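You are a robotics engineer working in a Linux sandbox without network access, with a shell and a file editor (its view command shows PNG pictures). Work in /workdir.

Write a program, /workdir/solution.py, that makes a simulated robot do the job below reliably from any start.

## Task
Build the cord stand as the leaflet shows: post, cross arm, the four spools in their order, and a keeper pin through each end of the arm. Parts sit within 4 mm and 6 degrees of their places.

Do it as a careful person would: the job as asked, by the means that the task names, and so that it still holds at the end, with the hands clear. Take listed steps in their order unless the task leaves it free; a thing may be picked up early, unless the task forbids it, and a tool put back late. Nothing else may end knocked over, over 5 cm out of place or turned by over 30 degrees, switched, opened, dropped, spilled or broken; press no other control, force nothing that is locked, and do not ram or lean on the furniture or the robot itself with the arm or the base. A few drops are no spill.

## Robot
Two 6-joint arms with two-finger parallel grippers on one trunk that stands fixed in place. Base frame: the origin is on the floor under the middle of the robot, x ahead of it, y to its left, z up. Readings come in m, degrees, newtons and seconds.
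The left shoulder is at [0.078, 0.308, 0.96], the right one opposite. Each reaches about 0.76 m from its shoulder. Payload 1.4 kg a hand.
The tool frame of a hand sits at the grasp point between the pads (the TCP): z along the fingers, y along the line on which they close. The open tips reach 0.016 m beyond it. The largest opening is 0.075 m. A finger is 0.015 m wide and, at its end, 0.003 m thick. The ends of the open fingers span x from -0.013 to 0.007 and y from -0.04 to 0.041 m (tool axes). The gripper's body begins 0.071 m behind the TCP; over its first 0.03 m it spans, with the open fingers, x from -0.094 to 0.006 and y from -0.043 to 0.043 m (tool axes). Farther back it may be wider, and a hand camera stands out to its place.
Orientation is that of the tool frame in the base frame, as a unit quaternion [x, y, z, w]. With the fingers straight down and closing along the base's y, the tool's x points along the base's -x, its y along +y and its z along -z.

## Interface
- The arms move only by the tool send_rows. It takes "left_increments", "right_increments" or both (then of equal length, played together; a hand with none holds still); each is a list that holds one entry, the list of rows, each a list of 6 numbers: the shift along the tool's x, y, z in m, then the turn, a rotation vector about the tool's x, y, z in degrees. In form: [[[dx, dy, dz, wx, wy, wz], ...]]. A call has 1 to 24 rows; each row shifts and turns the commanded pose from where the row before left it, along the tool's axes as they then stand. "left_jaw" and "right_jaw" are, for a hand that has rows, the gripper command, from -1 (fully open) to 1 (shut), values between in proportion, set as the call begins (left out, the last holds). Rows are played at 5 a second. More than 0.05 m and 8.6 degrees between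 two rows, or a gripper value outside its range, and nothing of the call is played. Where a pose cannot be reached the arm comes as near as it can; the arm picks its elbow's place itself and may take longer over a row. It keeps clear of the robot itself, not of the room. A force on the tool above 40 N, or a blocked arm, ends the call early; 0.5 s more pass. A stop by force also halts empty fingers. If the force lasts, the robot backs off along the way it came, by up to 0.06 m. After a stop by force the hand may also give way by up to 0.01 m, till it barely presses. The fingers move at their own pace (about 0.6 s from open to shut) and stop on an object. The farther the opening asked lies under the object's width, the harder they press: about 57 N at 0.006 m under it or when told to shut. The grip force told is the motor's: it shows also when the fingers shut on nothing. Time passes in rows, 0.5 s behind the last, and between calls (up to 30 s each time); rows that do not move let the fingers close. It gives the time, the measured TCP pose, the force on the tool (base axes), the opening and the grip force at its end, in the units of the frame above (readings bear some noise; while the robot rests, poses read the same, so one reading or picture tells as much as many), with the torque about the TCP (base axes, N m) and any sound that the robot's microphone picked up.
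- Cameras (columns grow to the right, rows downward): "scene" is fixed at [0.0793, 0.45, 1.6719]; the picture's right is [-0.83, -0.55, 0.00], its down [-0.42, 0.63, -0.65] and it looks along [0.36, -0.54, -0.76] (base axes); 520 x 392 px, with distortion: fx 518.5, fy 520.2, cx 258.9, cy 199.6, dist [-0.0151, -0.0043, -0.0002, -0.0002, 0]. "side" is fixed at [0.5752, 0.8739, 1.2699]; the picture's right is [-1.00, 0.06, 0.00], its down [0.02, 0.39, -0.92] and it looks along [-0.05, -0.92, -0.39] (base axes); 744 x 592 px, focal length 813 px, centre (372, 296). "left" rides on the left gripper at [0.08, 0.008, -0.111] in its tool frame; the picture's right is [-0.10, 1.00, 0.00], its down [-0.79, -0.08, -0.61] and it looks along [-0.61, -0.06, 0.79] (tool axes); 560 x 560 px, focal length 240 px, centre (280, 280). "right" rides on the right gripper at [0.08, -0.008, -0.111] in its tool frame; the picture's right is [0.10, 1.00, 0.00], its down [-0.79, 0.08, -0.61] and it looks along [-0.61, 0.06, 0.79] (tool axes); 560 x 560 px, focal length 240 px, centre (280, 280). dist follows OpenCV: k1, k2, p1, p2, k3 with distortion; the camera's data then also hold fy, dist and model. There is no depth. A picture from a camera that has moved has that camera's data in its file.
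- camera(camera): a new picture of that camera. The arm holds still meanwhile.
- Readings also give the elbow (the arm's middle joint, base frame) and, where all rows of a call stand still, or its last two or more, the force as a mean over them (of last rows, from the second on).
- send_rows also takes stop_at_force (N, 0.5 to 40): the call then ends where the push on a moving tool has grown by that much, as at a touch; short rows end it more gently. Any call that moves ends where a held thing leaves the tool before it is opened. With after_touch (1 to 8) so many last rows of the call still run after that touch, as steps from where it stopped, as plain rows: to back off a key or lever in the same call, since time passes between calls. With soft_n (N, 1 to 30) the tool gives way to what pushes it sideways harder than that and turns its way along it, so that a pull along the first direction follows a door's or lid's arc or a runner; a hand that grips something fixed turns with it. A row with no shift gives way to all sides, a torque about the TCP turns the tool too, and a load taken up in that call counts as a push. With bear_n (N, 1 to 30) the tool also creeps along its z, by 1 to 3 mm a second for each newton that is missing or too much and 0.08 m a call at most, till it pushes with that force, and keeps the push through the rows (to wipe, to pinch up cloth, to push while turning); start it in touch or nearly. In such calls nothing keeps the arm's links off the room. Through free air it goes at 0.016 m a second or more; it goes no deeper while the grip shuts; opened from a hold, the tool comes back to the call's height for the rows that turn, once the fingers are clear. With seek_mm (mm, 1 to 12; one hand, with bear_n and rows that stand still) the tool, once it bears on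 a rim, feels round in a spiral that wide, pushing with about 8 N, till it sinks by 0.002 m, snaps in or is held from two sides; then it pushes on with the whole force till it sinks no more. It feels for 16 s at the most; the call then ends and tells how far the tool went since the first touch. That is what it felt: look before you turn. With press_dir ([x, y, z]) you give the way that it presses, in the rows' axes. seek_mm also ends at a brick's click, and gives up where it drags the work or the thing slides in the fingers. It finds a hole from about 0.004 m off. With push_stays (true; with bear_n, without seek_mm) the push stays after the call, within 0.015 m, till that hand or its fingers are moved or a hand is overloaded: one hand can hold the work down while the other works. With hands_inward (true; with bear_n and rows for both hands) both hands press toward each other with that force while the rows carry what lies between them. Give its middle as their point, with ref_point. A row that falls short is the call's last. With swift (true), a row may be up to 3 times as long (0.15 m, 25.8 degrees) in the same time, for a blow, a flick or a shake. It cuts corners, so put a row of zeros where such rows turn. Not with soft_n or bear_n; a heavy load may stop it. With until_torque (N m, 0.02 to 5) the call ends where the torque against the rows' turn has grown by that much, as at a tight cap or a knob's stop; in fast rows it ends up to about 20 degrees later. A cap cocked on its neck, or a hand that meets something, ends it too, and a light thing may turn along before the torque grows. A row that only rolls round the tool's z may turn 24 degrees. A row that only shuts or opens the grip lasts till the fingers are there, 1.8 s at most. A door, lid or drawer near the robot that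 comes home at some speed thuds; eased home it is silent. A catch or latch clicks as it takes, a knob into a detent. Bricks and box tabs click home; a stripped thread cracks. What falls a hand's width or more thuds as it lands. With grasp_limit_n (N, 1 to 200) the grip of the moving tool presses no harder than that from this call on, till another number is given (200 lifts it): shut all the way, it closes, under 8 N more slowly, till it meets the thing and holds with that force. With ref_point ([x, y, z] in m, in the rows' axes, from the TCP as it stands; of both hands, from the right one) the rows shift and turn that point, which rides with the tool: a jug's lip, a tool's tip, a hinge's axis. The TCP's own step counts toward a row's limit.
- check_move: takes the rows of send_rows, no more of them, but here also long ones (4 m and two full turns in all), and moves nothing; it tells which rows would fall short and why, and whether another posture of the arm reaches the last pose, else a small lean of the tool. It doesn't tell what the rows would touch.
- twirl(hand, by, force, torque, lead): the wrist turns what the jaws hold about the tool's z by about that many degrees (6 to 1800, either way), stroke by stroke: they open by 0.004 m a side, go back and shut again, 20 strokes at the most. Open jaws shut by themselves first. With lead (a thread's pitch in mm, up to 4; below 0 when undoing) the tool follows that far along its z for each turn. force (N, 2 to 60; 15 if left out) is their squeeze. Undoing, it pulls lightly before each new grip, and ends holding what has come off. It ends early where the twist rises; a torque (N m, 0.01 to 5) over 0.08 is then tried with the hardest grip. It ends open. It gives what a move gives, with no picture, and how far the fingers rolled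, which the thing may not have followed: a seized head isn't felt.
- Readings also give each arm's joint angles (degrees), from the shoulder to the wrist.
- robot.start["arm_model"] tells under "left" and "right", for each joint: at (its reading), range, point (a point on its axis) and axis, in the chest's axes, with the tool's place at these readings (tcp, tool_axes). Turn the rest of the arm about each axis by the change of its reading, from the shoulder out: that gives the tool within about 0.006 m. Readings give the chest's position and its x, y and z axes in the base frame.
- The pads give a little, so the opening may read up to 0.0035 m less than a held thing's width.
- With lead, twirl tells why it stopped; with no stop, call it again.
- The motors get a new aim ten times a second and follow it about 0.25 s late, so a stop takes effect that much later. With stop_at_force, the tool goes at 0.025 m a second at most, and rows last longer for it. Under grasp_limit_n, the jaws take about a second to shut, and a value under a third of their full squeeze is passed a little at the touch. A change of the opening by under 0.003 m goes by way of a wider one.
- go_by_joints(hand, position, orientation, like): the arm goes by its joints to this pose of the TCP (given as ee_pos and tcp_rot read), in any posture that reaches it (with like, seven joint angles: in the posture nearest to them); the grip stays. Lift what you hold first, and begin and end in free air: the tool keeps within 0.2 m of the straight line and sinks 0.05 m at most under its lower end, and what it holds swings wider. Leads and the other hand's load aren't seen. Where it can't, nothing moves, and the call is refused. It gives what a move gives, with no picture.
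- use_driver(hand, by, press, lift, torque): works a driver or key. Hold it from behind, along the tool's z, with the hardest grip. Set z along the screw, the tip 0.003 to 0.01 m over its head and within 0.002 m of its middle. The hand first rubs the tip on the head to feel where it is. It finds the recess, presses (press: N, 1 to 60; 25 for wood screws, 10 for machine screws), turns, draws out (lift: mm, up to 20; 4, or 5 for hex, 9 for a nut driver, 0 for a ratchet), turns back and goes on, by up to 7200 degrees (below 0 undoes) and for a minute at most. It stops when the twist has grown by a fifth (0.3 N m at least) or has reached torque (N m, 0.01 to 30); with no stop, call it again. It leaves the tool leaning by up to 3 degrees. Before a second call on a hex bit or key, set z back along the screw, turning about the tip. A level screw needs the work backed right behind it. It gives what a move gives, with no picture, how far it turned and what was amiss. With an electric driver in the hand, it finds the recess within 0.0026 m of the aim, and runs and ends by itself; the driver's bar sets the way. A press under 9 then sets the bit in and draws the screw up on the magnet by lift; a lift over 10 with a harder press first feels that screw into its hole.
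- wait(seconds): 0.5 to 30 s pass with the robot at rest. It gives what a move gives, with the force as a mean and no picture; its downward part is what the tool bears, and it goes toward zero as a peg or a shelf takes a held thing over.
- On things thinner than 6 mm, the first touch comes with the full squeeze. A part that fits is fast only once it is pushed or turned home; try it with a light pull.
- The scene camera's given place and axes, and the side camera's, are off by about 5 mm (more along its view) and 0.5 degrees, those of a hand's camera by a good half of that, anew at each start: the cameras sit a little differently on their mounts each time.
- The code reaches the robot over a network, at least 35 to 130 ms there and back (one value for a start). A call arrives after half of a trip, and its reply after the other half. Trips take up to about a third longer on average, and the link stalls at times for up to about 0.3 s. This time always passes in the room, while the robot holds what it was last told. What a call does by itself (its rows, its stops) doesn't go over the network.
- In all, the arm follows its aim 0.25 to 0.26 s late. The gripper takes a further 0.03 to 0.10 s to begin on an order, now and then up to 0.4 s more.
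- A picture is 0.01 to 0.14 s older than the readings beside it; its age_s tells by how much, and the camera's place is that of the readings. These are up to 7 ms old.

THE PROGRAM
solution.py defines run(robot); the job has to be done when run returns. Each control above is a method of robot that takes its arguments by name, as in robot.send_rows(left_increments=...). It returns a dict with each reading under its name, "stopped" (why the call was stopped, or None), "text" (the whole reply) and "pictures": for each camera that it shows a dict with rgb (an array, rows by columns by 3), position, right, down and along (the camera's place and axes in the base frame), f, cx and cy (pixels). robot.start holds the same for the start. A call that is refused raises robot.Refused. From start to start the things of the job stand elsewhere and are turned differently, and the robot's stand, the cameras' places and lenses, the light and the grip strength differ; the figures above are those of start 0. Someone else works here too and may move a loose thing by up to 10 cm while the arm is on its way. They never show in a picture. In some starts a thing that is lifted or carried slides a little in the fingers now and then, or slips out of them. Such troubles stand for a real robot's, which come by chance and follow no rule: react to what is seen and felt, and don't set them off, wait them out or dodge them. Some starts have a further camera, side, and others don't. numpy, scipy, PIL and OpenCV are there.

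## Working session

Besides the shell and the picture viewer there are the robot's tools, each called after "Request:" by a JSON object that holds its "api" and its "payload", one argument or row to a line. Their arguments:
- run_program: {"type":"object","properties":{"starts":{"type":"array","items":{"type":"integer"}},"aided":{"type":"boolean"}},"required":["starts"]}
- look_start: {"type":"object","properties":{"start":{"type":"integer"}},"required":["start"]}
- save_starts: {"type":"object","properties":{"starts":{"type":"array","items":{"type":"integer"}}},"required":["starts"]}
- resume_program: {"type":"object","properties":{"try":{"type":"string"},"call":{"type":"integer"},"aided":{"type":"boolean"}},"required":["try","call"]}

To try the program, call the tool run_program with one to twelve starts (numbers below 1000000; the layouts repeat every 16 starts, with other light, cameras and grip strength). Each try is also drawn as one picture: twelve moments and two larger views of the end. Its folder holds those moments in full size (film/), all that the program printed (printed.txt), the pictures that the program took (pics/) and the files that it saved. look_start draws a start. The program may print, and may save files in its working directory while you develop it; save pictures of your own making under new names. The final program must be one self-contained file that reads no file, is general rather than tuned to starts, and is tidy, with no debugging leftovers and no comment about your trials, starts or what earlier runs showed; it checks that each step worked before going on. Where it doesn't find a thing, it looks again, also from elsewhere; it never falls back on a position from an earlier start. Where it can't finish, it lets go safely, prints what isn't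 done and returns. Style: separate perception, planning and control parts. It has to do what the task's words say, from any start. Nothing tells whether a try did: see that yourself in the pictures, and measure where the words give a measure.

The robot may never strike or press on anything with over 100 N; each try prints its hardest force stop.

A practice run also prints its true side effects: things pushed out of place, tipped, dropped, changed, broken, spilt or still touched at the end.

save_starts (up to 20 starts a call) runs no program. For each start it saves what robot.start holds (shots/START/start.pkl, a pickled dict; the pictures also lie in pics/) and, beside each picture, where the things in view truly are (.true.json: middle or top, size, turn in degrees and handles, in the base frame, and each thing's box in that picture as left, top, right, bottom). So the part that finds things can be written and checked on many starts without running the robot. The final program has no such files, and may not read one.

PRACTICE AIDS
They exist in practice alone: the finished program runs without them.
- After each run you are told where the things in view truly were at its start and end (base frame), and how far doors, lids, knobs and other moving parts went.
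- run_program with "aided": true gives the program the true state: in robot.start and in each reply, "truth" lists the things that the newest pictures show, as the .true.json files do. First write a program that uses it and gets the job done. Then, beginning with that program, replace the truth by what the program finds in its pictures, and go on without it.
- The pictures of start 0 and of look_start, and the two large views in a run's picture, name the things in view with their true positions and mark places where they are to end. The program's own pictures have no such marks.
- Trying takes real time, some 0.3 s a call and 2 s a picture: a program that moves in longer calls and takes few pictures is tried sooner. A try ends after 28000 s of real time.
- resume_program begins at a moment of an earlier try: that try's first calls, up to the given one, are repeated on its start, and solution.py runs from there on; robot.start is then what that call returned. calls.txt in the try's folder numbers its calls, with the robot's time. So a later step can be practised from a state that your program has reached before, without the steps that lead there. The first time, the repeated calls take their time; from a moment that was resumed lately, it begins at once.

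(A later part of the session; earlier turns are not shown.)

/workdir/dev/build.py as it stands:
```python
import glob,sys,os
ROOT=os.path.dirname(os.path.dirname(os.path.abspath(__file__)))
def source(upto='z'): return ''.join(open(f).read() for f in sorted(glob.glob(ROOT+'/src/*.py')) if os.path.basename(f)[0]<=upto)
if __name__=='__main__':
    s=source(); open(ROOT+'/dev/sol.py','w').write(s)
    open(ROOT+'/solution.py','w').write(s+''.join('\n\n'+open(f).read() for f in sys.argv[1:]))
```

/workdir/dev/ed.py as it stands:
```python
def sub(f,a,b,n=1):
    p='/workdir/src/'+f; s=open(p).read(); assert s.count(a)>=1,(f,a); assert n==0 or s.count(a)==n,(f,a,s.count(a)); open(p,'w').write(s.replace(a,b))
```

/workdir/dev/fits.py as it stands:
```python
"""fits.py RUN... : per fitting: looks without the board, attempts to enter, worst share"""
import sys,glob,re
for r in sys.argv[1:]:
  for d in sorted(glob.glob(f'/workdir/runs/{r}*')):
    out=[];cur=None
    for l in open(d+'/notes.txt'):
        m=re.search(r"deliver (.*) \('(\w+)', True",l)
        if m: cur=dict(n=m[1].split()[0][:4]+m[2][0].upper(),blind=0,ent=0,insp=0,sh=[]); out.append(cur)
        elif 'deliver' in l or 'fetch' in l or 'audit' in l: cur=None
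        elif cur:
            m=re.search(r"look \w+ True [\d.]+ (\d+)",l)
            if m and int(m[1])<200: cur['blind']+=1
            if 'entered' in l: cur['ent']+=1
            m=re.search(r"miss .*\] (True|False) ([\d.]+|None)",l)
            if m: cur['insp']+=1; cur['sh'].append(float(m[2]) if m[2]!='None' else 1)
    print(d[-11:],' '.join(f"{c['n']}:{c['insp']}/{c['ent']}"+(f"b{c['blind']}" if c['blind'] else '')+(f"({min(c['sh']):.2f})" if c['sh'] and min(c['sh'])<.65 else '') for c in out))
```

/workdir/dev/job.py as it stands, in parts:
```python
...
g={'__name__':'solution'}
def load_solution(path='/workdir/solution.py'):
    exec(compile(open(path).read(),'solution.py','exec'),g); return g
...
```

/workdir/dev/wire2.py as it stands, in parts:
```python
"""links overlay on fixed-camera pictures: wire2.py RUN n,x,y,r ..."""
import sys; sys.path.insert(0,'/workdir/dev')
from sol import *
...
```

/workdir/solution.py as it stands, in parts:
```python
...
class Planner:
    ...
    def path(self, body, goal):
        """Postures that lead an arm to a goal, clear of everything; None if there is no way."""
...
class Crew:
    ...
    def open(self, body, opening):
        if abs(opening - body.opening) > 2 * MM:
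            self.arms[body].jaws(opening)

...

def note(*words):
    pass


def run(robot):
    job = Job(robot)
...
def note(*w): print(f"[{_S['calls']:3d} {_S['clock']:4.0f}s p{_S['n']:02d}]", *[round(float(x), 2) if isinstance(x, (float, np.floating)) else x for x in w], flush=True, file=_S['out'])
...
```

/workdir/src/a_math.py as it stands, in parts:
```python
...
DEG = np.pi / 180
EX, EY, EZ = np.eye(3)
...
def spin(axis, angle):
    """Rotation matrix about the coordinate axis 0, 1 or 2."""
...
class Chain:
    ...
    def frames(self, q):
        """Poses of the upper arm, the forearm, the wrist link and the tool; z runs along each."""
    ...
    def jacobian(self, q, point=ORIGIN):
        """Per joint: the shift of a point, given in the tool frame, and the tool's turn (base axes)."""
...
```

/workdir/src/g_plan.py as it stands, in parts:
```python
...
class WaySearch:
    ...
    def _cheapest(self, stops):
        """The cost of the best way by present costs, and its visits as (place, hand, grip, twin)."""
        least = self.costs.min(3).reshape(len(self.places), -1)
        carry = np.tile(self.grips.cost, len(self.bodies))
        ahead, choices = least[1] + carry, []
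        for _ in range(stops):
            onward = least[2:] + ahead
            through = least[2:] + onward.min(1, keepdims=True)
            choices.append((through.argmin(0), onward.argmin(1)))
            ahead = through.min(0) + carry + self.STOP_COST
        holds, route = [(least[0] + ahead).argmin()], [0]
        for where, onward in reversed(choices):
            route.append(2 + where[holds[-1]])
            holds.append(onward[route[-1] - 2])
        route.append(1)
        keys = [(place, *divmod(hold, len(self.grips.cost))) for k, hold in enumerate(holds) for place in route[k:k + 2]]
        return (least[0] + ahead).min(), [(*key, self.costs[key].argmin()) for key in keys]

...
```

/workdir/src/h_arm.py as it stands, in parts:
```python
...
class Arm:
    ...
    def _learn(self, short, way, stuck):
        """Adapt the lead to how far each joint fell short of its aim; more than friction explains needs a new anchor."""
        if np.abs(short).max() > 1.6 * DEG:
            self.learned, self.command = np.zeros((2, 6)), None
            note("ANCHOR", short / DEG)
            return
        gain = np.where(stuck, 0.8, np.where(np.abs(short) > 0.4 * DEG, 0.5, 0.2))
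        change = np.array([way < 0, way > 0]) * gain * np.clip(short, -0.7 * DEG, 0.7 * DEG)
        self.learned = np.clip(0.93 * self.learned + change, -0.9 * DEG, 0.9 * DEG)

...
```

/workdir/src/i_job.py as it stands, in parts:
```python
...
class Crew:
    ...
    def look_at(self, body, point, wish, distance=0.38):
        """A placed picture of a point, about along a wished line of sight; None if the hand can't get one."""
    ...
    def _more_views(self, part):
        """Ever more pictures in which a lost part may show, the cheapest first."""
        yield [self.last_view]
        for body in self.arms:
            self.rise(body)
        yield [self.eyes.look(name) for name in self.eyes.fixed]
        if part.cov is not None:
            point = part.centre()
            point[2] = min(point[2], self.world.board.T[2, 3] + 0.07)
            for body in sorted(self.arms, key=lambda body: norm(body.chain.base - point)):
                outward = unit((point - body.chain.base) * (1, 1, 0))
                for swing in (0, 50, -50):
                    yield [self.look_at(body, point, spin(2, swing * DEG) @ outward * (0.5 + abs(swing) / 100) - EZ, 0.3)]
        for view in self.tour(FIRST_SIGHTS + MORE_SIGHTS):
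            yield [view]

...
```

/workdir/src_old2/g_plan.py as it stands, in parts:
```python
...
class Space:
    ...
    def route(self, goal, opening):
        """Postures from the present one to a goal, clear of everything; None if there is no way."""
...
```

```bash
cd /workdir; for d in runs/020_*; do echo == $d; grep -E "TROUBLE|text|REFUSED|forestall|FOOT|ANCHOR|watcher False|roundabout|find .* False" $d/notes.txt | cut -c1-140; done; python dev/fits.py 020; cat dev/slips.py | head -30
```

```text
== runs/020_start54
[ 71  150s p24] text stopped in row 10 (right hand): the held thing left the tool; the commanded pose is now the measured one 
[ 71  150s p24] TROUBLE the right arm was blocked
[134  262s p42] find black spool near False False
[170  330s p54]    roundabout
[350  662s p114] TROUBLE the keeper pin has slid in the fingers
== runs/020_start80
[ 64  128s p25] find green spool near False False
[100  194s p38] forestall green spool right 8.14
[115  226s p41] TROUBLE the green spool has slid in the fingers
[129  259s p44] find red spool near False False
[129  259s p44] TROUBLE a part has been moved
[166  325s p56]    roundabout
[260  516s p84] watcher False False
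== runs/020_start81
[107  226s p36] find keeper pin near False False
[141  288s p46] watcher False False
[215  422s p69]    roundabout
[298  592s p93] TROUBLE the keeper pin lies otherwise than planned
[302  602s p94] TROUBLE the keeper pin lies otherwise than planned
== runs/020_start82
[103  200s p39] find red spool near False False
[103  200s p39] TROUBLE a part has been moved
[113  223s p41] watcher False False
== runs/020_start83
[146  298s p48] ANCHOR [-0.2 -0.8  1.8 -0.7  0.  -0. ]
== runs/020_start84
[ 51  115s p20] forestall keeper pin right 3.61
[101  207s p35] find blue spool near False False
[104  214s p36] find blue spool  False False
[184  366s p62]    roundabout
[198  398s p64]    roundabout
[222  441s p74]    roundabout
[229  469s p75] TROUBLE the green spool lies otherwise than planned
[234  478s p77] text None left hand out of reach, approached as far as the arm can: row 3 (row 3: the arm would meet the robot's body; short
[234  478s p77] TROUBLE the left arm was stopped: out of reach
[250  517s p79] watcher False False
== runs/020_start85
[ 52  114s p21] forestall keeper pin right 4.02
== runs/020_start86
[ 85  165s p30] find keeper pin near False False
[110  216s p36] find black spool near False False
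[149  283s p48]    roundabout
== runs/020_start87
== runs/020_start88
[105  220s p34] watcher False False
[134  272s p42] ANCHOR [ 0.6  0.4  0.6 -1.7  0.   0.5]
[204  399s p63] find keeper pin near False False
== runs/020_start89
[ 93  197s p31] find green spool near False False
[109  236s p34] watcher False False
[146  314s p43] TROUBLE the black spool has slid in the fingers
[293  616s p83] text stopped in row 13 (left hand): the held thing left the tool; the commanded pose is now the measured one heard: thud
[293  616s p83] TROUBLE the left arm was blocked
== runs/020_start90
[145  324s p46] watcher False False
[149  330s p48] TROUBLE the black spool has slid in the fingers
[175  373s p58]    roundabout
[177  383s p58]    roundabout
[236  504s p75] find keeper pin near False False
[343  765s p104] TROUBLE the keeper pin lies otherwise than planned
[346  779s p105] TROUBLE the keeper pin lies otherwise than planned
[352  803s p106] ANCHOR [-0.1 -0.3  1.9 -1.  -0.3 -0.3]
020_start54 postR:5/1 crosR:4/1 redR:4/1 blacL:5/1(0.63) blueL:4/1 greeL:4/1 keepR:10/3 keepR:3/1 keepL:3/1
020_start80 postR:7/2 crosR:4/1 redR:4/1 blacL:5/1 blueL:4/1 greeR:7/1 keepR:3/1 keepR:3/1b4
020_start81 postR:4/1 crosR:4/1 redL:4/1 blacL:4/1(0.50) blueL:6/1(0.64) greeL:4/1 keepR:3/1 keepR:4/1
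020_start82 postR:4/1 crosL:7/2 redL:5/1 blacL:4/1(0.62) blueL:4/1 greeL:4/1 keepL:4/1 keepL:3/1
020_start83 postR:4/1 crosR:5/1 redL:4/1 blacL:4/1(0.59) blueL:4/1 greeL:4/1 keepR:7/2 keepR:4/1
020_start84 postR:4/1 crosR:4/1 redL:4/1 blacL:4/1(0.59) blueR:4/1 greeR:6/1 keepL:3/1(0.54) keepR:4/1
020_start85 postR:4/1 crosR:6/1 redR:4/1 blacL:4/1 blueR:4/1 greeR:4/1 keepR:3/1 keepR:4/1
020_start86 postR:4/1 crosR:4/1 redR:4/1 blacL:4/1(0.62) blueL:4/1 greeL:4/1 keepR:6/2 keepL:3/1
020_start87 postR:4/1 crosR:6/1 redL:6/1 blacL:4/1 blueL:5/1 greeL:5/1 keepR:3/1 keepR:3/1b1
020_start88 postR:4/1 crosL:4/1 redL:5/1 blacL:4/1(0.61) blueL:4/1 greeL:4/1 keepL:5/1(0.64) keepL:3/1
020_start89 postL:4/1 crosR:4/1 redL:4/1 blacL:1/0 blacL:4/1 blueL:4/1 greeL:4/1 keepL:0/0 keepR:3/1 keepR:9/2(0.59)
020_start90 postL:4/1 crosR:4/1(0.64) redL:4/1 blacL:2/0(0.57) blacL:4/1(0.58) blueR:5/1(0.62) greeL:4/1(0.63) keepL:3/1 keepL:3/1
import sys,pickle,glob,numpy as np
np.set_printoptions(precision=3,suppress=True,linewidth=200)
def entries(run):
    f=open(f'/workdir/runs/{run}/log.pkl','rb')
    while True:
        try: yield pickle.load(f)
        except EOFError: return
if __name__=='__main__':
  for d in sorted(glob.glob('/workdir/runs/*/log.pkl')):
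    run=d.split('/')[-2]
    if len(sys.argv)>1 and not any(a in run for a in sys.argv[1:]): continue
    prev=None;n=0; shut={}
    try:
      for e in entries(run):
        if e[0] in('overlay','snap','command'): continue
        n+=1; r=e[2]
        for h in('left','right'):
            if e[1].get(h+'_jaw')==1.0: shut[h]=(r['clock'],np.array(r[h+'_ee_pos']))
        if 'left the tool' in str(r.get('stopped'))+r.get('text',''):
            h='left' if 'left_increments' in e[1] else 'right'
            rows=np.array(e[1][h+'_increments'][0])
            print(run,n,h,r['stopped'],'rows',len(rows),'from',prev[h+'_ee_pos'],'to',r[h+'_ee_pos'],'clock',prev['clock'],r['clock'],'gripped',shut.get(h),'w',prev[h+'_grip_width'],r[h+'_grip_width'])
        if 'clock' in r and 'left_ee_pos' in r: prev=r
    except Exception as x: print(run,'err',x)
```

```bash
cd /workdir; cat > dev/final.py <<'E'
"""Writes the clean solution.py: the source without its logging lines."""
import re,ast,sys
sys.path.insert(0,'/workdir/dev')
from build import source
s=source().replace('def note(*words):\n    pass\n\n\n','')
s=''.join(l for l in s.splitlines(True) if not l.lstrip().startswith('note('))
assert 'note' not in s
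tree=ast.parse(s); open('/workdir/solution.py','w').write(s)
print(len(s.splitlines()),'lines')
for i,l in enumerate(s.splitlines(),1):
    if len(l)>120: print('long',i,len(l),l.strip()[:70])
names=[n.name for n in ast.walk(tree) if isinstance(n,(ast.FunctionDef,ast.ClassDef))]
names+=[n.id for n in ast.walk(tree) if isinstance(n,ast.Name) and isinstance(n.ctx,ast.Store)]
names+=[n.attr for n in ast.walk(tree) if isinstance(n,ast.Attribute) and isinstance(n.ctx,ast.Store)]
names+=[a.asname or a.name for n in ast.walk(tree) if isinstance(n,(ast.Import,ast.ImportFrom)) for a in n.names]
loads={n.id for n in ast.walk(tree) if isinstance(n,ast.Name) and isinstance(n.ctx,ast.Load)}|{n.attr for n in ast.walk(tree) if isinstance(n,ast.Attribute) and isinstance(n.ctx,ast.Load)}
print('never read:',sorted(set(names)-loads))
for f in ast.walk(tree):
    if isinstance(f,ast.FunctionDef):
        st={n.id for n in ast.walk(f) if isinstance(n,ast.Name) and isinstance(n.ctx,ast.Store)}|{a.arg for a in f.args.args}
        ld={n.id for n in ast.walk(f) if isinstance(n,ast.Name) and isinstance(n.ctx,ast.Load)}
        if st-ld-{'_','self'}: print('unused in',f.name,st-ld-{'_','self'})
E
python dev/final.py; cat src/a_math.py; sed -n 1,160p src/b_shapes.py
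```

```text
2787 lines
long 1934 121 keys = [(place, *divmod(hold, len(self.grips.cost))) for k, hold in en
long 2231 121 """Adapt the lead to how far each joint fell short of its aim; more th
long 2365 122 yield [self.look_at(body, point, spin(2, swing * DEG) @ outward * (0.5
never read: ['_', '_arm', '_pin', '_post', '_spool']
unused in weight_torque {'tool'}
"""Builds the cord stand: post, cross arm, four spools and two keeper pins.

The file has four parts. Geometry holds the arms' kinematics and the parts' shapes. Perception
fits those shapes to pictures and learns from each picture where the hand truly is. Planning
chooses grasps, resting places and paths. Control drives the soft joints and runs the steps.
"""

import contextlib
import copy
import itertools

import cv2
import numpy as np
from scipy.linalg import block_diag
from scipy.spatial import ConvexHull
from scipy.spatial.transform import Rotation

MM = 1e-3
DEG = np.pi / 180
EX, EY, EZ = np.eye(3)
ORIGIN = np.zeros(3)
POSE_UNITS = np.repeat([MM, DEG], 3)
SIDES = {"left": 1, "right": -1}


class Trouble(Exception):
    """A step did not work; it may be tried again after a new look."""


class Blocked(Trouble):
    """An arm met something and was stopped."""


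class Changed(Trouble):
    """Things no longer stand as they did when the step was planned."""


# ============================================================================
# GEOMETRY
# ============================================================================
# Poses are 4 x 4 matrices. Most helpers also take stacks of them.

def unit(v):
    v = np.asarray(v, float)
    return v / (np.linalg.norm(v, axis=-1, keepdims=True) + 1e-12)


def norm(v):
    return np.linalg.norm(v, axis=-1)


def rot(vector):
    """Rotation matrix of a rotation vector."""
    return Rotation.from_rotvec(vector).as_matrix()


def spin(axis, angle):
    """Rotation matrix about the coordinate axis 0, 1 or 2."""
    angle = np.asarray(angle, float)
    i, j = (axis + 1) % 3, (axis + 2) % 3
    R = np.zeros(angle.shape + (3, 3))
    R[..., axis, axis] = 1
    R[..., i, i] = R[..., j, j] = np.cos(angle)
    R[..., j, i] = np.sin(angle)
    R[..., i, j] = -R[..., j, i]
    return R


def pose(R=np.eye(3), p=ORIGIN):
    R, p = np.asarray(R, float), np.asarray(p, float)
    T = np.zeros(np.broadcast_shapes(R.shape[:-2], p.shape[:-1]) + (4, 4))
    T[..., :3, :3], T[..., :3, 3], T[..., 3, 3] = R, p, 1
    return T


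def shift(x=0.0, y=0.0, z=0.0):
    return pose(p=(x, y, z))


def turn(axis, degrees):
    return pose(spin(axis, np.asarray(degrees) * DEG))


def inv(T):
    R = np.swapaxes(T[..., :3, :3], -1, -2)
    return pose(R, -(R @ T[..., :3, 3:])[..., 0])


def apply(T, points):
    """One point or a list of points, carried by a pose."""
    points = np.asarray(points, float)
    if points.ndim == 1:
        return T[..., :3, :3] @ points + T[..., :3, 3]
    return points @ np.swapaxes(T[..., :3, :3], -1, -2) + T[..., None, :3, 3]


def moved(T, offset):
    """The pose T carried along an offset that is given in the outer frame."""
    return pose(T[..., :3, :3], T[..., :3, 3] + offset)


def nudge(T, x):
    """The pose T shifted by x[:3] and turned by x[3:], both in its own axes."""
    return T @ pose(rot(x[..., 3:]), x[..., :3])


def gap(A, B):
    """The x with nudge(A, x) == B."""
    D = inv(A) @ B
    return np.concatenate([D[..., :3, 3], Rotation.from_matrix(D[..., :3, :3]).as_rotvec()], -1)


def line(A, B, step=8 * MM):
    """Poses from A to B, both included, at most a step or three degrees apart."""
    x = gap(A, B)
    count = int(max(norm(x[:3]) / step, norm(x[3:]) / (3 * DEG))) + 2
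    return nudge(A, np.linspace(0, 1, count)[:, None] * x)


def spread(*sigmas):
    """Covariance of a pose from three sigmas in mm and three in degrees, in its own axes."""
    return np.diag((np.array(sigmas, float) * POSE_UNITS) ** 2)


def adjoint(T):
    """Takes a small motion of the frame T, given in its own axes, into the outer frame's."""
    R = T[:3, :3]
    return np.block([[R, np.cross(T[:3, 3], R.T).T], [np.zeros((3, 3)), R]])


# ----------------------------------------------------------------------------
# Arm kinematics
# ----------------------------------------------------------------------------

REAL_JOINTS = [0, 1, 3, 4, 5, 6]


class Chain:
    """One arm: a swivel, three parallel pitch joints, a wrist yaw and a roll."""

    def __init__(self, start, side):
        model = start["arm_model"][side]
        chest = np.array(start["chest position"], float)
        at = np.array(model["at"])[REAL_JOINTS] * DEG
        point = np.array(model["point"])[REAL_JOINTS] + chest
        axis = np.array(model["axis"])[REAL_JOINTS]
        self.limits = np.array(model["range"])[REAL_JOINTS] * DEG
        self.base = np.r_[point[0, :2], point[1, 2]]
        self.sign = np.ones(6)
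        self.sign[0] = np.sign(axis[0, 2])
        plane = spin(2, self.sign[0] * at[0])
        local = (point - self.base) @ plane
        self.shoulder = local[1, 0]
        self.upper = norm(local[2] - local[1])
        fore = local[3] - local[2]
        self.fore = norm(fore)
        self.elbow_offset = np.arctan2(fore[0], fore[2]) - at[1] - at[2]
        link = plane @ spin(1, at[1:4].sum())
        self.wrist = (point[4] - point[3]) @ link[:, 2]
        self.sign[4] = np.sign(axis[4] @ link[:, 0])
        tool = np.array(model["tool_axes"]).T
        self.sign[5] = np.sign(axis[5] @ tool[:, 2])
        self.tcp = (np.array(model["tcp"]) + chest - point[3] - self.wrist * link[:, 2]) @ tool

    def frames(self, q):
        """Poses of the upper arm, the forearm, the wrist link and the tool; z runs along each."""
        swivel = spin(2, self.sign[0] * q[..., 0])
        upper = pose(swivel @ spin(1, q[..., 1]), self.base + self.shoulder * swivel[..., 0])
        fore = upper @ pose(spin(1, q[..., 2] + self.elbow_offset), self.upper * EZ)
        wrist = fore @ pose(spin(1, q[..., 3] - self.elbow_offset), self.fore * EZ)
        hand = spin(0, self.sign[4] * (q[..., 4] - np.pi / 2)) @ spin(2, self.sign[5] * q[..., 5])
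        return upper, fore, wrist, wrist @ pose(hand, self.wrist * EZ + hand @ self.tcp)

    def fk(self, q):
        return self.frames(q)[3]

    def jacobian(self, q, point=ORIGIN):
        """Per joint: the shift of a point, given in the tool frame, and the tool's turn (base axes)."""
        upper, fore, wrist, tool = self.frames(q)
        centre = apply(wrist, self.wrist * EZ)
        pivots = np.array([self.base, upper[:3, 3], fore[:3, 3], wrist[:3, 3], centre, centre])
        axes = np.array([EZ, upper[:3, 1], upper[:3, 1], upper[:3, 1], wrist[:3, 0], tool[:3, 2]])
        axes *= self.sign[:, None]
        return np.vstack([np.cross(axes, apply(tool, point) - pivots).T, axes.T])

    def ik(self, T):
        """Elbow-up joint angles for a tool pose, limits not checked; NaN beyond reach."""
        R = T[..., :3, :3]
        centre = T[..., :3, 3] - R @ self.tcp - self.base
        swivel = np.arctan2(centre[..., 1], centre[..., 0])
        R = spin(2, -swivel) @ R
        pitch = np.arctan2(R[..., 0, 2], R[..., 2, 2]) % (2 * np.pi)
        dx = norm(centre[..., :2]) - self.shoulder - self.wrist * np.sin(pitch)
        dz = centre[..., 2] - self.wrist * np.cos(pitch)
        c = (dx * dx + dz * dz - self.upper ** 2 - self.fore ** 2) / (2 * self.upper * self.fore)
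        bend = np.arccos(np.where(np.abs(c) < 1, c, np.nan))
        lean = np.arctan2(dx, dz) - np.arctan2(self.fore * np.sin(bend), self.upper + self.fore * c)
        elbow = bend - self.elbow_offset
        yaw = -np.arcsin(np.clip(R[..., 1, 2], -1, 1))
        rest = spin(0, -yaw) @ spin(1, -pitch) @ R
        return np.stack([self.sign[0] * swivel, lean, elbow, pitch - lean - elbow,
                         np.pi / 2 + self.sign[4] * yaw,
                         self.sign[5] * np.arctan2(rest[..., 1, 0], rest[..., 0, 0])], -1)

    def margin(self, q):
        """Angle left to the nearest joint limit, stretched elbow or wrist singularity."""
        left = np.minimum(q - self.limits[:, 0], self.limits[:, 1] - q).min(-1)
        left = np.minimum(left, (q[..., 2] + self.elbow_offset - 15 * DEG) / 2)
        return np.nan_to_num(np.minimum(left, 72 * DEG - np.abs(q[..., 4] - np.pi / 2)), nan=-1.0)

    def weight_torque(self, q):
        """Torque of the arm's own weight about each joint, for links of about a kilogram."""
        upper, fore, wrist, tool = self.frames(q)
        hand = self.jacobian(q, -0.6 * self.tcp)[2] * -1.0
        out = spin(2, self.sign[0] * q[0])[:, 0]
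        reach = np.array([upper[:3, 3], fore[:3, 3], wrist[:3, 3]]) @ out
        hand[1] += (reach[1] - reach[0]) / 2 + (reach[1] + reach[2]) / 2 - reach[0]
        hand[2] += (reach[2] - reach[1]) / 2
        return 9.81 * hand


# ----------------------------------------------------------------------------
# Shapes: what things look like and what room they take
# ----------------------------------------------------------------------------

(ANY, TABLE, BOARD, WOOD, PLATE, STEEL, HOLE, YELLOW, HAND,
 RED, BLACK, BLUE, GREEN, RED_CORD, BLACK_CORD, BLUE_CORD, GREEN_CORD) = range(17)
CORD = RED_CORD - RED


class Solid:
    """A convex solid, normals . x <= offsets, of one material."""

    def __init__(self, corners, stuff):
        self.hull = ConvexHull(corners)
        planes = np.unique(self.hull.equations.round(7), axis=0)
        self.normals, self.offsets = planes[:, :3], -planes[:, 3]
        self.low, self.high = corners.min(0), corners.max(0)
        self.centre = (self.low + self.high) / 2
        self.radius = norm(corners - self.centre).max()
        self.stuff = stuff

    def entry(self, origin, rays):
        """How far each unit ray from the origin runs before it enters; inf for a miss."""
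        rate = rays @ self.normals.T
        rate[np.abs(rate) < 1e-9] = 1e-9
        t = (self.offsets - self.normals @ origin) / rate
        near = np.where(rate < 0, t, -np.inf).max(1)
        far = np.where(rate < 0, np.inf, t).min(1)
        return np.where((near < far) & (near > 0), near, np.inf)

    def distance(self, points):
        """A lower bound of the distance to each point, negative inside."""
        return (points @ self.normals.T - self.offsets).max(1)

    def scatter(self, area_each, random):
        """Points strewn evenly over the surface, and their normals."""
        triangles = self.hull.points[self.hull.simplices]
        areas = np.cumsum(norm(np.cross(triangles[:, 1] - triangles[:, 0], triangles[:, 2] - triangles[:, 0]))) / 2
        face = np.searchsorted(areas, np.arange(area_each / 2, areas[-1], area_each))
        shares = random.dirichlet(np.ones(3), len(face))
        return np.einsum("ij,ijk->ik", shares, triangles[face]), self.hull.equations[face, :3]


def outline(hx, hy, r=0.0):
    """Corners of a rounded rectangle, counter-clockwise."""
    n = 12 if r >= min(hx, hy) - 1e-9 else (4 if r > 0 else 0)
    corners = np.array([(sx * (hx - r) + r * np.cos(a), sy * (hy - r) + r * np.sin(a))
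                        for k, (sx, sy) in enumerate(((1, 1), (-1, 1), (-1, -1), (1, -1)))
                        for a in (k + np.linspace(0, 1, n + 1)) * np.pi / 2])
    return corners[norm(corners - np.roll(corners, 1, 0)) > 1e-9]


def at_height(ring, z):
    return np.c_[ring, np.full(len(ring), z)]


class Shape:
    """The solids of one rigid thing, with samples of its edges and its skin. Builders take mm."""

    def __init__(self, spacing):
        self.spacing = spacing
        self.solids = []
        self._edges = []

    def _edge(self, a, b, face1, face2, out, stuff, kind):
        n = max(1, round(norm(b - a) / self.spacing))
        for t in (np.arange(n) + 0.5) / n:
            self._edges.append(np.r_[(a + t * (b - a)) * MM, unit(b - a), face1, face2, out,
                                     norm(b - a) / n * MM, stuff, kind])

    def loft(self, low, high, stuff, rims=(0, 1), sharp_top=False, dark_side=False, edges=True):
        """The solid between two rings. A sharp top rim shows even where both its faces do."""
        every = 3 if len(low) >= 48 else 1
        self.solids.append(Solid(np.vstack([low[::every], high[::every]]) * MM, stuff))
        if not edges:
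            return
        up = unit(np.cross(low[1] - low[0], low[2] - low[1]))
        sides = unit(np.cross(np.roll(low, -1, 0) - low, high - low))
        for i, side in enumerate(sides):
            j = (i + 1) % len(low)
            if 0 in rims:
                self._edge(low[i], low[j], side, -up, side - up, HOLE if dark_side else stuff, 0)
            if 1 in rims:
                self._edge(high[i], high[j], side, up, side + up, stuff, sharp_top)
            if not sharp_top:
                self._edge(low[i], high[i], sides[i - 1], side, sides[i - 1] + side, stuff, 0)

    def prism(self, centre, hx, hy, z0, z1, stuff, r=0.0, taper=1.0, axes=np.eye(3), **more):
        ring = outline(hx, hy, r)
        self.loft(at_height(ring, z0) @ axes.T + centre, at_height(ring * taper, z1) @ axes.T + centre,
                  stuff, **more)

    def cylinder(self, centre, radius, z0, z1, stuff, **more):
        self.prism(centre, radius, radius, z0, z1, stuff, r=radius, **more)

    def mark(self, points, normals, stuff):
        """A closed outline on a surface, such as the mouth of a hole."""
        normals = np.broadcast_to(normals, points.shape)
        for normal, a, b in zip(normals, points, np.roll(points, -1, 0)):
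            self._edge(a, b, normal, normal, unit((a + b) / 2 - points.mean(0)), stuff, 2)

    def flat_mark(self, centre, half, r, normal, stuff):
        self.mark(at_height(outline(half, half, r)[::2 if r else 1], 0) + centre, normal, stuff)

    def done(self, grain=None):
        """Finish the shape; with a grain (mm), also sample its skin that finely."""
        s = np.array(self._edges).reshape(-1, 18)
        self.points, self.tangents, self.face1, self.face2, self.out = (s[:, i:i + 3] for i in range(0, 15, 3))
        self.lengths, self.stuff = s[:, 15], s[:, 16].astype(int)
        self.sharp, self.marked = s[:, 17] > 0, s[:, 17] > 1
        self.corners = np.vstack([solid.hull.points for solid in self.solids])
        self.low, self.high = self.corners.min(0), self.corners.max(0)
        self.centre = (self.low + self.high) / 2
        self.radius = norm(self.corners - self.centre).max()
        if grain:
            self._sample_skin(grain * MM)
        return self

    def _sample_skin(self, grain):
        random, area_each, rows = np.random.default_rng(0), grain ** 2 / 16, []
        for solid in self.solids:
            points, normals = solid.scatter(area_each, random)
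            bare = self.distance(points + 0.2 * MM * normals) > 0
            rows.append(np.c_[points, normals, np.full(len(points), solid.stuff)][bare])
        rows = np.vstack(rows)
        cells = np.c_[np.floor(rows[:, :3] / grain), np.round(rows[:, 3:])]
        _, first, cell, count = np.unique(cells, axis=0, return_index=True, return_inverse=True, return_counts=True)
        mean = np.stack([np.bincount(cell.ravel(), column) for column in rows.T], 1) / count[:, None]
        self.skin, self.skin_normals = mean[:, :3], unit(mean[:, 3:6])
        self.skin_stuff, self.skin_area = rows[first, 6].astype(int), count * area_each
        extra = np.vstack([self.points, self.skin])
        thinned = np.unique(np.floor(extra / grain), axis=0, return_index=True)[1]
        self.probes = np.vstack([np.unique(self.corners.round(6), axis=0), extra[thinned]])

    def distance(self, points, limit=0.05, floor_ease=1.0):
        """A lower bound of each point's distance, up to a limit. Floors count so many times as far."""
        least = np.full(len(points), limit)
        near = np.flatnonzero(((points > self.low - limit) & (points < self.high + limit)).all(1))
        points = points[near]
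        for solid in self.solids if len(near) else ():
            boxed = norm(np.maximum(np.maximum(solid.low - points, points - solid.high), 0))
            some = np.flatnonzero(boxed < least[near])
            if len(some):
                exact = solid.distance(points[some])
                exact = np.where(boxed[some] > 0, np.maximum(exact, boxed[some]), exact)
                exact *= floor_ease if solid.stuff in (TABLE, BOARD, PLATE) else 1
                least[near[some]] = np.minimum(least[near[some]], exact)
        return least


ALONG_X = np.column_stack([EY, EZ, EX])
AGAINST_X = np.column_stack([EZ, EY, -EX])
AGAINST_Z = np.diag([1.0, -1.0, -1.0])

# Measures of the kit in mm. The board's frame lies on its top, the foot's under its plate.
BOARD_HALF, BOARD_THICK, BOARD_TO_WALL = (120, 340), 9, 660
FOOT_ON_BOARD, HOLDER_ON_BOARD = (-40, 0, 0), (-75, -150, 0)
PLATE_TOP, FOOT_TOP = 8, 36
```

```bash
cd /workdir/dev; python - <<'E'
from ed import sub
sub('a_math.py','''        upper, fore, wrist, tool = self.frames(q)
        hand = self.jacobian(q, -0.6 * self.tcp)[2] * -1.0''','''        upper, fore, wrist, _ = self.frames(q)
        hand = -self.jacobian(q, -0.6 * self.tcp)[2]''')
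sub('g_plan.py','''        keys = [(place, *divmod(hold, len(self.grips.cost))) for k, hold in enumerate(holds) for place in route[k:k + 2]]''','''        keys = [(place, *divmod(hold, len(self.grips.cost)))
                for k, hold in enumerate(holds) for place in route[k:k + 2]]''')
sub('h_arm.py','"""Adapt the lead to how far each joint fell short of its aim; more than friction explains needs a new anchor."""','"""Adapt the lead to how far each joint fell short; more than friction explains calls for a new anchor."""')
sub('i_job.py','''                    yield [self.look_at(body, point, spin(2, swing * DEG) @ outward * (0.5 + abs(swing) / 100) - EZ, 0.3)]''','''                    sight = spin(2, swing * DEG) @ outward * (0.5 + abs(swing) / 100) - EZ
                    yield [self.look_at(body, point, sight, 0.3)]''')
E
cd ..; python dev/final.py; cp -r src src_old4; cp solution.py v/final_1.py; tail -12 solution.py
```

```text
2789 lines
never read: ['_', '_arm', '_pin', '_post', '_spool']
            with contextlib.suppress(Trouble):
                self.crew.park(body)


def run(robot):
    job = Job(robot)
    try:
        job.run()
    except Trouble as trouble:
        print(f"Giving up: {trouble}.")
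    job.withdraw()
    print("Not in place: " + ", ".join(job.undone()) + "." if job.undone() else "The cord stand is built.")
```

Request:
{"api": "run_program", "payload": {
  "starts": [91,92,93,94,95,96,97,98,99,100,101,102]
}}

```text
start 91: the program ran to its end; ended at 722 s after 370 calls; force stops 0; side effects: none; picture: runs/021_start91/film.png
truly, at the start (base frame, m): stand post middle [0.45, -0.225, 0.811], turned -90.0 degrees; cross arm middle [0.667, -0.256, 0.764], turned -47.0 degrees; black cord spool middle [0.594, 0.101, 0.773], turned -22.0 degrees; red cord spool middle [0.355, 0.042, 0.764], turned -137.0 degrees; green cord spool middle [0.36, 0.13, 0.764], turned 68.0 degrees; blue cord spool middle [0.497, 0.239, 0.773], turned -95.0 degrees; keeper pin middle [0.38, -0.212, 0.759], turned -161.0 degrees; keeper pin middle [0.357, -0.374, 0.759], turned 125.0 degrees; stand foot middle [0.485, -0.075, 0.767], turned -90.0 degrees; blue work board middle [0.525, -0.075, 0.756], turned -90.0 degrees
truly, at the end (base frame, m): stand post middle [0.485, -0.075, 0.819], turned -90.0 degrees; cross arm middle [0.485, -0.075, 0.881], turned -89.0 degrees; black cord spool middle [0.485, -0.038, 0.887], turned -89.0 degrees; red cord spool middle [0.486, -0.112, 0.887], turned -89.0 degrees; green cord spool middle [0.484, 0.002, 0.887], turned 91.0 degrees; blue cord spool middle [0.486, -0.153, 0.887], turned -89.0 degrees; keeper pin middle [0.484, 0.036, 0.891], turned -91.0 degrees; keeper pin middle [0.486, -0.186, 0.891], turned 148.0 degrees
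The cord stand is built.

start 92: the program ran to its end; ended at 674 s after 337 calls; force stops 0; side effects: none; picture: runs/021_start92/film.png
truly, at the start (base frame, m): stand post middle [0.35, -0.075, 0.811], turned -90.0 degrees; cross arm middle [0.56, -0.007, 0.764], turned -102.0 degrees; black cord spool middle [0.265, 0.228, 0.764], turned -162.0 degrees; red cord spool middle [0.347, 0.27, 0.773], turned -28.0 degrees; green cord spool middle [0.455, 0.411, 0.773], turned 176.0 degrees; blue cord spool middle [0.425, 0.257, 0.773], turned 36.0 degrees; keeper pin middle [0.364, -0.123, 0.755], turned -151.0 degrees; keeper pin middle [0.3, -0.214, 0.759], turned -175.0 degrees; stand foot middle [0.385, 0.075, 0.767], turned -90.0 degrees; blue work board middle [0.425, 0.075, 0.756], turned -90.0 degrees
truly, at the end (base frame, m): stand post middle [0.385, 0.075, 0.819], turned -90.0 degrees; cross arm middle [0.386, 0.075, 0.881], turned -90.0 degrees; black cord spool middle [0.385, 0.112, 0.887], turned 90.0 degrees; red cord spool middle [0.386, 0.038, 0.887], turned -90.0 degrees; green cord spool middle [0.385, 0.152, 0.887], turned 90.0 degrees; blue cord spool middle [0.386, -0.002, 0.887], turned -90.0 degrees; keeper pin middle [0.385, 0.186, 0.891], turned 9.0 degrees; keeper pin middle [0.386, -0.036, 0.891], turned 162.0 degrees
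truly, parts that move: brown mailer left front ear turns from 90 (shut) to 0 (open) degrees: -0 at the start, -0 to -0 on the way, -0 at the end
The cord stand is built.

start 93: the program ran to its end; ended at 831 s after 398 calls; force stops 0; side effects: none; picture: runs/021_start93/film.png
truly, at the start (base frame, m): stand post middle [0.4, -0.175, 0.811], turned -90.0 degrees; cross arm middle [0.633, -0.14, 0.759], turned -132.0 degrees; black cord spool middle [0.486, 0.341, 0.765], turned -29.0 degrees; red cord spool middle [0.26, 0.306, 0.765], turned -84.0 degrees; green cord spool middle [0.532, 0.37, 0.764], turned 20.0 degrees; blue cord spool middle [0.438, 0.156, 0.773], turned -157.0 degrees; keeper pin middle [0.469, -0.179, 0.755], turned -44.0 degrees; keeper pin middle [0.371, -0.268, 0.755], turned 0.0 degrees; stand foot middle [0.435, -0.025, 0.767], turned -90.0 degrees; blue work board middle [0.475, -0.025, 0.756], turned -90.0 degrees
truly, at the end (base frame, m): stand post middle [0.435, -0.025, 0.819], turned -90.0 degrees; cross arm middle [0.435, -0.024, 0.881], turned -90.0 degrees; black cord spool middle [0.435, 0.013, 0.887], turned -90.0 degrees; red cord spool middle [0.435, -0.061, 0.887], turned 90.0 degrees; green cord spool middle [0.435, 0.054, 0.887], turned -90.0 degrees; blue cord spool middle [0.435, -0.101, 0.887], turned 90.0 degrees; keeper pin middle [0.435, -0.135, 0.891], turned -177.0 degrees; keeper pin middle [0.435, 0.086, 0.891], turned -108.0 degrees
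The cord stand is built.

start 94: the program ran to its end; ended at 774 s after 406 calls; force stops 0; side effects: none; picture: runs/021_start94/film.png
truly, at the start (base frame, m): stand post middle [0.35, -0.125, 0.811], turned -90.0 degrees; cross arm middle [0.571, -0.067, 0.759], turned 122.0 degrees; black cord spool middle [0.255, 0.18, 0.764], turned 165.0 degrees; red cord spool middle [0.332, 0.346, 0.773], turned 146.0 degrees; green cord spool middle [0.387, 0.479, 0.765], turned 9.0 degrees; blue cord spool middle [0.593, 0.129, 0.764], turned 174.0 degrees; keeper pin middle [0.342, -0.088, 0.756], turned -92.0 degrees; keeper pin middle [0.329, -0.18, 0.756], turned 165.0 degrees; stand foot middle [0.385, 0.025, 0.767], turned -90.0 degrees; blue work board middle [0.425, 0.025, 0.756], turned -90.0 degrees
truly, at the end (base frame, m): stand post middle [0.385, 0.025, 0.819], turned -90.0 degrees; cross arm middle [0.386, 0.025, 0.881], turned 90.0 degrees; black cord spool middle [0.385, 0.062, 0.887], turned 90.0 degrees; red cord spool middle [0.386, -0.012, 0.887], turned 90.0 degrees; green cord spool middle [0.385, 0.103, 0.887], turned -90.0 degrees; blue cord spool middle [0.386, -0.052, 0.887], turned 91.0 degrees; keeper pin middle [0.387, -0.085, 0.891], turned -160.0 degrees; keeper pin middle [0.385, 0.137, 0.891], turned -29.0 degrees
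The cord stand is built.

start 95: the program ran to its end; ended at 698 s after 364 calls; force stops 0; side effects: none; picture: runs/021_start95/film.png
truly, at the start (base frame, m): stand post middle [0.35, -0.275, 0.811], turned -90.0 degrees; cross arm middle [0.568, -0.336, 0.763], turned -54.0 degrees; black cord spool middle [0.276, -0.038, 0.764], turned 107.0 degrees; red cord spool middle [0.444, 0.174, 0.773], turned 87.0 degrees; green cord spool middle [0.299, 0.255, 0.764], turned 158.0 degrees; blue cord spool middle [0.555, 0.202, 0.768], turned 172.0 degrees; keeper pin middle [0.382, -0.27, 0.756], turned 151.0 degrees; keeper pin middle [0.317, -0.456, 0.755], turned 171.0 degrees; stand foot middle [0.385, -0.125, 0.767], turned -90.0 degrees; blue work board middle [0.425, -0.125, 0.756], turned -90.0 degrees
truly, at the end (base frame, m): stand post middle [0.385, -0.125, 0.819], turned -90.0 degrees; cross arm middle [0.385, -0.125, 0.881], turned 90.0 degrees; black cord spool middle [0.385, -0.088, 0.887], turned 90.0 degrees; red cord spool middle [0.385, -0.163, 0.887], turned 90.0 degrees; green cord spool middle [0.385, -0.048, 0.887], turned 90.0 degrees; blue cord spool middle [0.386, -0.204, 0.887], turned 90.0 degrees; keeper pin middle [0.386, -0.236, 0.891], turned 179.0 degrees; keeper pin middle [0.385, -0.014, 0.891], turned 69.0 degrees
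The cord stand is built.

start 96: the program ran to its end; ended at 743 s after 366 calls; force stops 0; side effects: none; picture: runs/021_start96/film.png
truly, at the start (base frame, m): stand post middle [0.45, -0.225, 0.811], turned -90.0 degrees; cross arm middle [0.635, -0.197, 0.768], turned -179.0 degrees; black cord spool middle [0.591, 0.049, 0.773], turned 60.0 degrees; red cord spool middle [0.393, 0.108, 0.768], turned 19.0 degrees; green cord spool middle [0.694, -0.068, 0.764], turned -98.0 degrees; blue cord spool middle [0.505, 0.204, 0.773], turned -49.0 degrees; keeper pin middle [0.504, -0.272, 0.756], turned 132.0 degrees; keeper pin middle [0.512, -0.405, 0.756], turned 158.0 degrees; stand foot middle [0.485, -0.075, 0.767], turned -90.0 degrees; blue work board middle [0.525, -0.075, 0.756], turned -90.0 degrees
truly, at the end (base frame, m): stand post middle [0.485, -0.075, 0.819], turned -90.0 degrees; cross arm middle [0.486, -0.075, 0.881], turned -90.0 degrees; black cord spool middle [0.485, -0.038, 0.887], turned 90.0 degrees; red cord spool middle [0.486, -0.112, 0.887], turned 90.0 degrees; green cord spool middle [0.485, 0.003, 0.887], turned 90.0 degrees; blue cord spool middle [0.486, -0.152, 0.887], turned -90.0 degrees; keeper pin middle [0.485, 0.037, 0.891], turned 86.0 degrees; keeper pin middle [0.486, -0.185, 0.891], turned 124.0 degrees
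truly, parts that move: brown mailer right front ear turns from 90 (shut) to 0 (open) degrees: -0 at the start, -0 to -0 on the way, -0 at the end
The cord stand is built.

start 97: the program ran to its end; ended at 707 s after 340 calls; force stops 0; side effects: none; picture: runs/021_start97/film.png
truly, at the start (base frame, m): stand post middle [0.4, -0.175, 0.811], turned -90.0 degrees; cross arm middle [0.527, -0.272, 0.768], turned -85.0 degrees; black cord spool middle [0.328, -0.045, 0.764], turned 109.0 degrees; red cord spool middle [0.309, 0.096, 0.764], turned -125.0 degrees; green cord spool middle [0.572, 0.036, 0.773], turned -27.0 degrees; blue cord spool middle [0.345, 0.257, 0.769], turned 22.0 degrees; keeper pin middle [0.423, -0.221, 0.756], turned 45.0 degrees; keeper pin middle [0.319, -0.268, 0.759], turned 45.0 degrees; stand foot middle [0.435, -0.025, 0.767], turned -90.0 degrees; blue work board middle [0.475, -0.025, 0.756], turned -90.0 degrees
truly, at the end (base frame, m): stand post middle [0.435, -0.025, 0.819], turned -90.0 degrees; cross arm middle [0.435, -0.025, 0.881], turned -90.0 degrees; black cord spool middle [0.435, 0.012, 0.887], turned 90.0 degrees; red cord spool middle [0.436, -0.062, 0.887], turned 90.0 degrees; green cord spool middle [0.435, 0.053, 0.887], turned -90.0 degrees; blue cord spool middle [0.436, -0.102, 0.887], turned -90.0 degrees; keeper pin middle [0.435, 0.086, 0.891], turned 160.0 degrees; keeper pin middle [0.436, -0.136, 0.891], turned 64.0 degrees
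The cord stand is built.

start 98: the program ran to its end; ended at 743 s after 397 calls; force stops 0; side effects: none; picture: runs/021_start98/film.png
truly, at the start (base frame, m): stand post middle [0.4, -0.125, 0.811], turned -90.0 degrees; cross arm middle [0.311, -0.123, 0.759], turned 100.0 degrees; black cord spool middle [0.392, 0.332, 0.774], turned 139.0 degrees; red cord spool middle [0.311, 0.187, 0.764], turned -2.0 degrees; green cord spool middle [0.59, 0.294, 0.773], turned -86.0 degrees; blue cord spool middle [0.305, 0.109, 0.764], turned 158.0 degrees; keeper pin middle [0.329, 0.048, 0.759], turned 105.0 degrees; keeper pin middle [0.329, -0.322, 0.759], turned 54.0 degrees; stand foot middle [0.435, 0.025, 0.767], turned -90.0 degrees; blue work board middle [0.475, 0.025, 0.756], turned -90.0 degrees
truly, at the end (base frame, m): stand post middle [0.435, 0.025, 0.819], turned -90.0 degrees; cross arm middle [0.435, 0.025, 0.881], turned 90.0 degrees; black cord spool middle [0.435, 0.062, 0.887], turned 90.0 degrees; red cord spool middle [0.435, -0.012, 0.887], turned -90.0 degrees; green cord spool middle [0.435, 0.102, 0.887], turned -90.0 degrees; blue cord spool middle [0.435, -0.052, 0.887], turned 90.0 degrees; keeper pin middle [0.435, 0.136, 0.891], turned 32.0 degrees; keeper pin middle [0.435, -0.086, 0.891], turned 82.0 degrees
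The cord stand is built.

start 99: the program ran to its end; ended at 623 s after 312 calls; force stops 0; side effects: none; picture: runs/021_start99/film.png
truly, at the start (base frame, m): stand post middle [0.35, -0.125, 0.811], turned -90.0 degrees; cross arm middle [0.534, -0.097, 0.768], turned 101.0 degrees; black cord spool middle [0.559, 0.362, 0.768], turned -139.0 degrees; red cord spool middle [0.597, 0.22, 0.764], turned 25.0 degrees; green cord spool middle [0.248, -0.017, 0.764], turned -83.0 degrees; blue cord spool middle [0.576, 0.082, 0.764], turned 129.0 degrees; keeper pin middle [0.432, -0.173, 0.756], turned -12.0 degrees; keeper pin middle [0.304, -0.341, 0.759], turned -171.0 degrees; stand foot middle [0.385, 0.025, 0.767], turned -90.0 degrees; blue work board middle [0.425, 0.025, 0.756], turned -90.0 degrees
truly, at the end (base frame, m): stand post middle [0.385, 0.025, 0.819], turned -90.0 degrees; cross arm middle [0.385, 0.025, 0.881], turned 90.0 degrees; black cord spool middle [0.385, 0.062, 0.887], turned 90.0 degrees; red cord spool middle [0.385, -0.012, 0.887], turned -90.0 degrees; green cord spool middle [0.385, 0.102, 0.887], turned -90.0 degrees; blue cord spool middle [0.385, -0.052, 0.887], turned 90.0 degrees; keeper pin middle [0.385, 0.136, 0.891], turned 155.0 degrees; keeper pin middle [0.386, -0.085, 0.891], turned -137.0 degrees
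truly, parts that move: brown mailer right front ear turns from 90 (shut) to 0 (open) degrees: -0 at the start, -0 to -0 on the way, -0 at the end
The cord stand is built.

start 100: the program ran to its end; ended at 733 s after 362 calls; force stops 0; side effects: none; picture: runs/021_start100/film.png
truly, at the start (base frame, m): stand post middle [0.35, -0.125, 0.811], turned -90.0 degrees; cross arm middle [0.555, -0.085, 0.766], turned 57.0 degrees; black cord spool middle [0.283, 0.312, 0.768], turned 161.0 degrees; red cord spool middle [0.517, 0.071, 0.773], turned 83.0 degrees; green cord spool middle [0.257, 0.236, 0.764], turned 117.0 degrees; blue cord spool middle [0.368, 0.17, 0.773], turned -162.0 degrees; keeper pin middle [0.438, -0.083, 0.755], turned -76.0 degrees; keeper pin middle [0.253, -0.266, 0.759], turned -71.0 degrees; stand foot middle [0.385, 0.025, 0.767], turned -90.0 degrees; blue work board middle [0.425, 0.025, 0.756], turned -90.0 degrees
truly, at the end (base frame, m): stand post middle [0.385, 0.025, 0.819], turned -90.0 degrees; cross arm middle [0.386, 0.025, 0.881], turned 90.0 degrees; black cord spool middle [0.385, 0.062, 0.887], turned 90.0 degrees; red cord spool middle [0.386, -0.012, 0.887], turned 90.0 degrees; green cord spool middle [0.385, 0.103, 0.887], turned 90.0 degrees; blue cord spool middle [0.386, -0.052, 0.887], turned -90.0 degrees; keeper pin middle [0.385, 0.136, 0.891], turned 170.0 degrees; keeper pin middle [0.386, -0.086, 0.891], turned -92.0 degrees
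The cord stand is built.

start 101: the program ran to its end; ended at 697 s after 344 calls; force stops 0; side effects: none; picture: runs/021_start101/film.png
truly, at the start (base frame, m): stand post middle [0.4, -0.275, 0.811], turned -90.0 degrees; cross arm middle [0.615, -0.153, 0.764], turned -49.0 degrees; black cord spool middle [0.607, 0.156, 0.768], turned -142.0 degrees; red cord spool middle [0.371, 0.019, 0.773], turned -158.0 degrees; green cord spool middle [0.319, -0.053, 0.764], turned -1.0 degrees; blue cord spool middle [0.365, 0.229, 0.768], turned 119.0 degrees; keeper pin middle [0.415, -0.239, 0.756], turned 112.0 degrees; keeper pin middle [0.341, -0.381, 0.759], turned -29.0 degrees; stand foot middle [0.435, -0.125, 0.767], turned -90.0 degrees; blue work board middle [0.475, -0.125, 0.756], turned -90.0 degrees
truly, at the end (base frame, m): stand post middle [0.435, -0.125, 0.819], turned -90.0 degrees; cross arm middle [0.435, -0.125, 0.881], turned -90.0 degrees; black cord spool middle [0.435, -0.088, 0.887], turned 90.0 degrees; red cord spool middle [0.435, -0.162, 0.887], turned -90.0 degrees; green cord spool middle [0.435, -0.047, 0.887], turned 90.0 degrees; blue cord spool middle [0.435, -0.202, 0.887], turned 90.0 degrees; keeper pin middle [0.435, -0.014, 0.891], turned 167.0 degrees; keeper pin middle [0.435, -0.236, 0.891], turned -117.0 degrees
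The cord stand is built.

start 102: the program ran to its end; ended at 775 s after 402 calls; force stops 0; side effects: none; picture: runs/021_start102/film.png
truly, at the start (base frame, m): stand post middle [0.35, -0.175, 0.811], turned -90.0 degrees; cross arm middle [0.564, -0.26, 0.765], turned -136.0 degrees; black cord spool middle [0.558, 0.098, 0.768], turned -6.0 degrees; red cord spool middle [0.259, 0.012, 0.764], turned 146.0 degrees; green cord spool middle [0.322, 0.169, 0.773], turned -66.0 degrees; blue cord spool middle [0.641, 0.184, 0.764], turned -60.0 degrees; keeper pin middle [0.389, -0.209, 0.755], turned 136.0 degrees; keeper pin middle [0.315, -0.279, 0.755], turned -141.0 degrees; stand foot middle [0.385, -0.025, 0.767], turned -90.0 degrees; blue work board middle [0.425, -0.025, 0.756], turned -90.0 degrees
truly, at the end (base frame, m): stand post middle [0.385, -0.025, 0.819], turned -90.0 degrees; cross arm middle [0.385, -0.025, 0.881], turned -90.0 degrees; black cord spool middle [0.385, 0.012, 0.887], turned -90.0 degrees; red cord spool middle [0.386, -0.062, 0.887], turned 90.0 degrees; green cord spool middle [0.385, 0.053, 0.887], turned -89.0 degrees; blue cord spool middle [0.386, -0.102, 0.887], turned -90.0 degrees; keeper pin middle [0.385, 0.086, 0.891], turned -1.0 degrees; keeper pin middle [0.386, -0.136, 0.891], turned -176.0 degrees
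The cord stand is built.
```

```bash
cd /workdir; head -5 runs/021_start93/calls.txt | cut -c1-200; grep -l -i "left the tool\|thud" runs/021_*/calls.txt; grep -h -i "stop" runs/020_start89/calls.txt | head -3 | cut -c1-200; ls runs/021_start93; df -h /workdir | tail -1; du -sh runs; python dev/build.py dev/tail.py
```

```text
1 0.8 s camera
2 0.9 s camera
3 4.4 s go_by_joints
4 9.2 s send_rows
5 10.1 s go_by_joints
calls.txt
film
film.png
pics
printed.txt
solution.py
/dev/vda        252G  7.6G   74G  10% /
5.6G	runs
```

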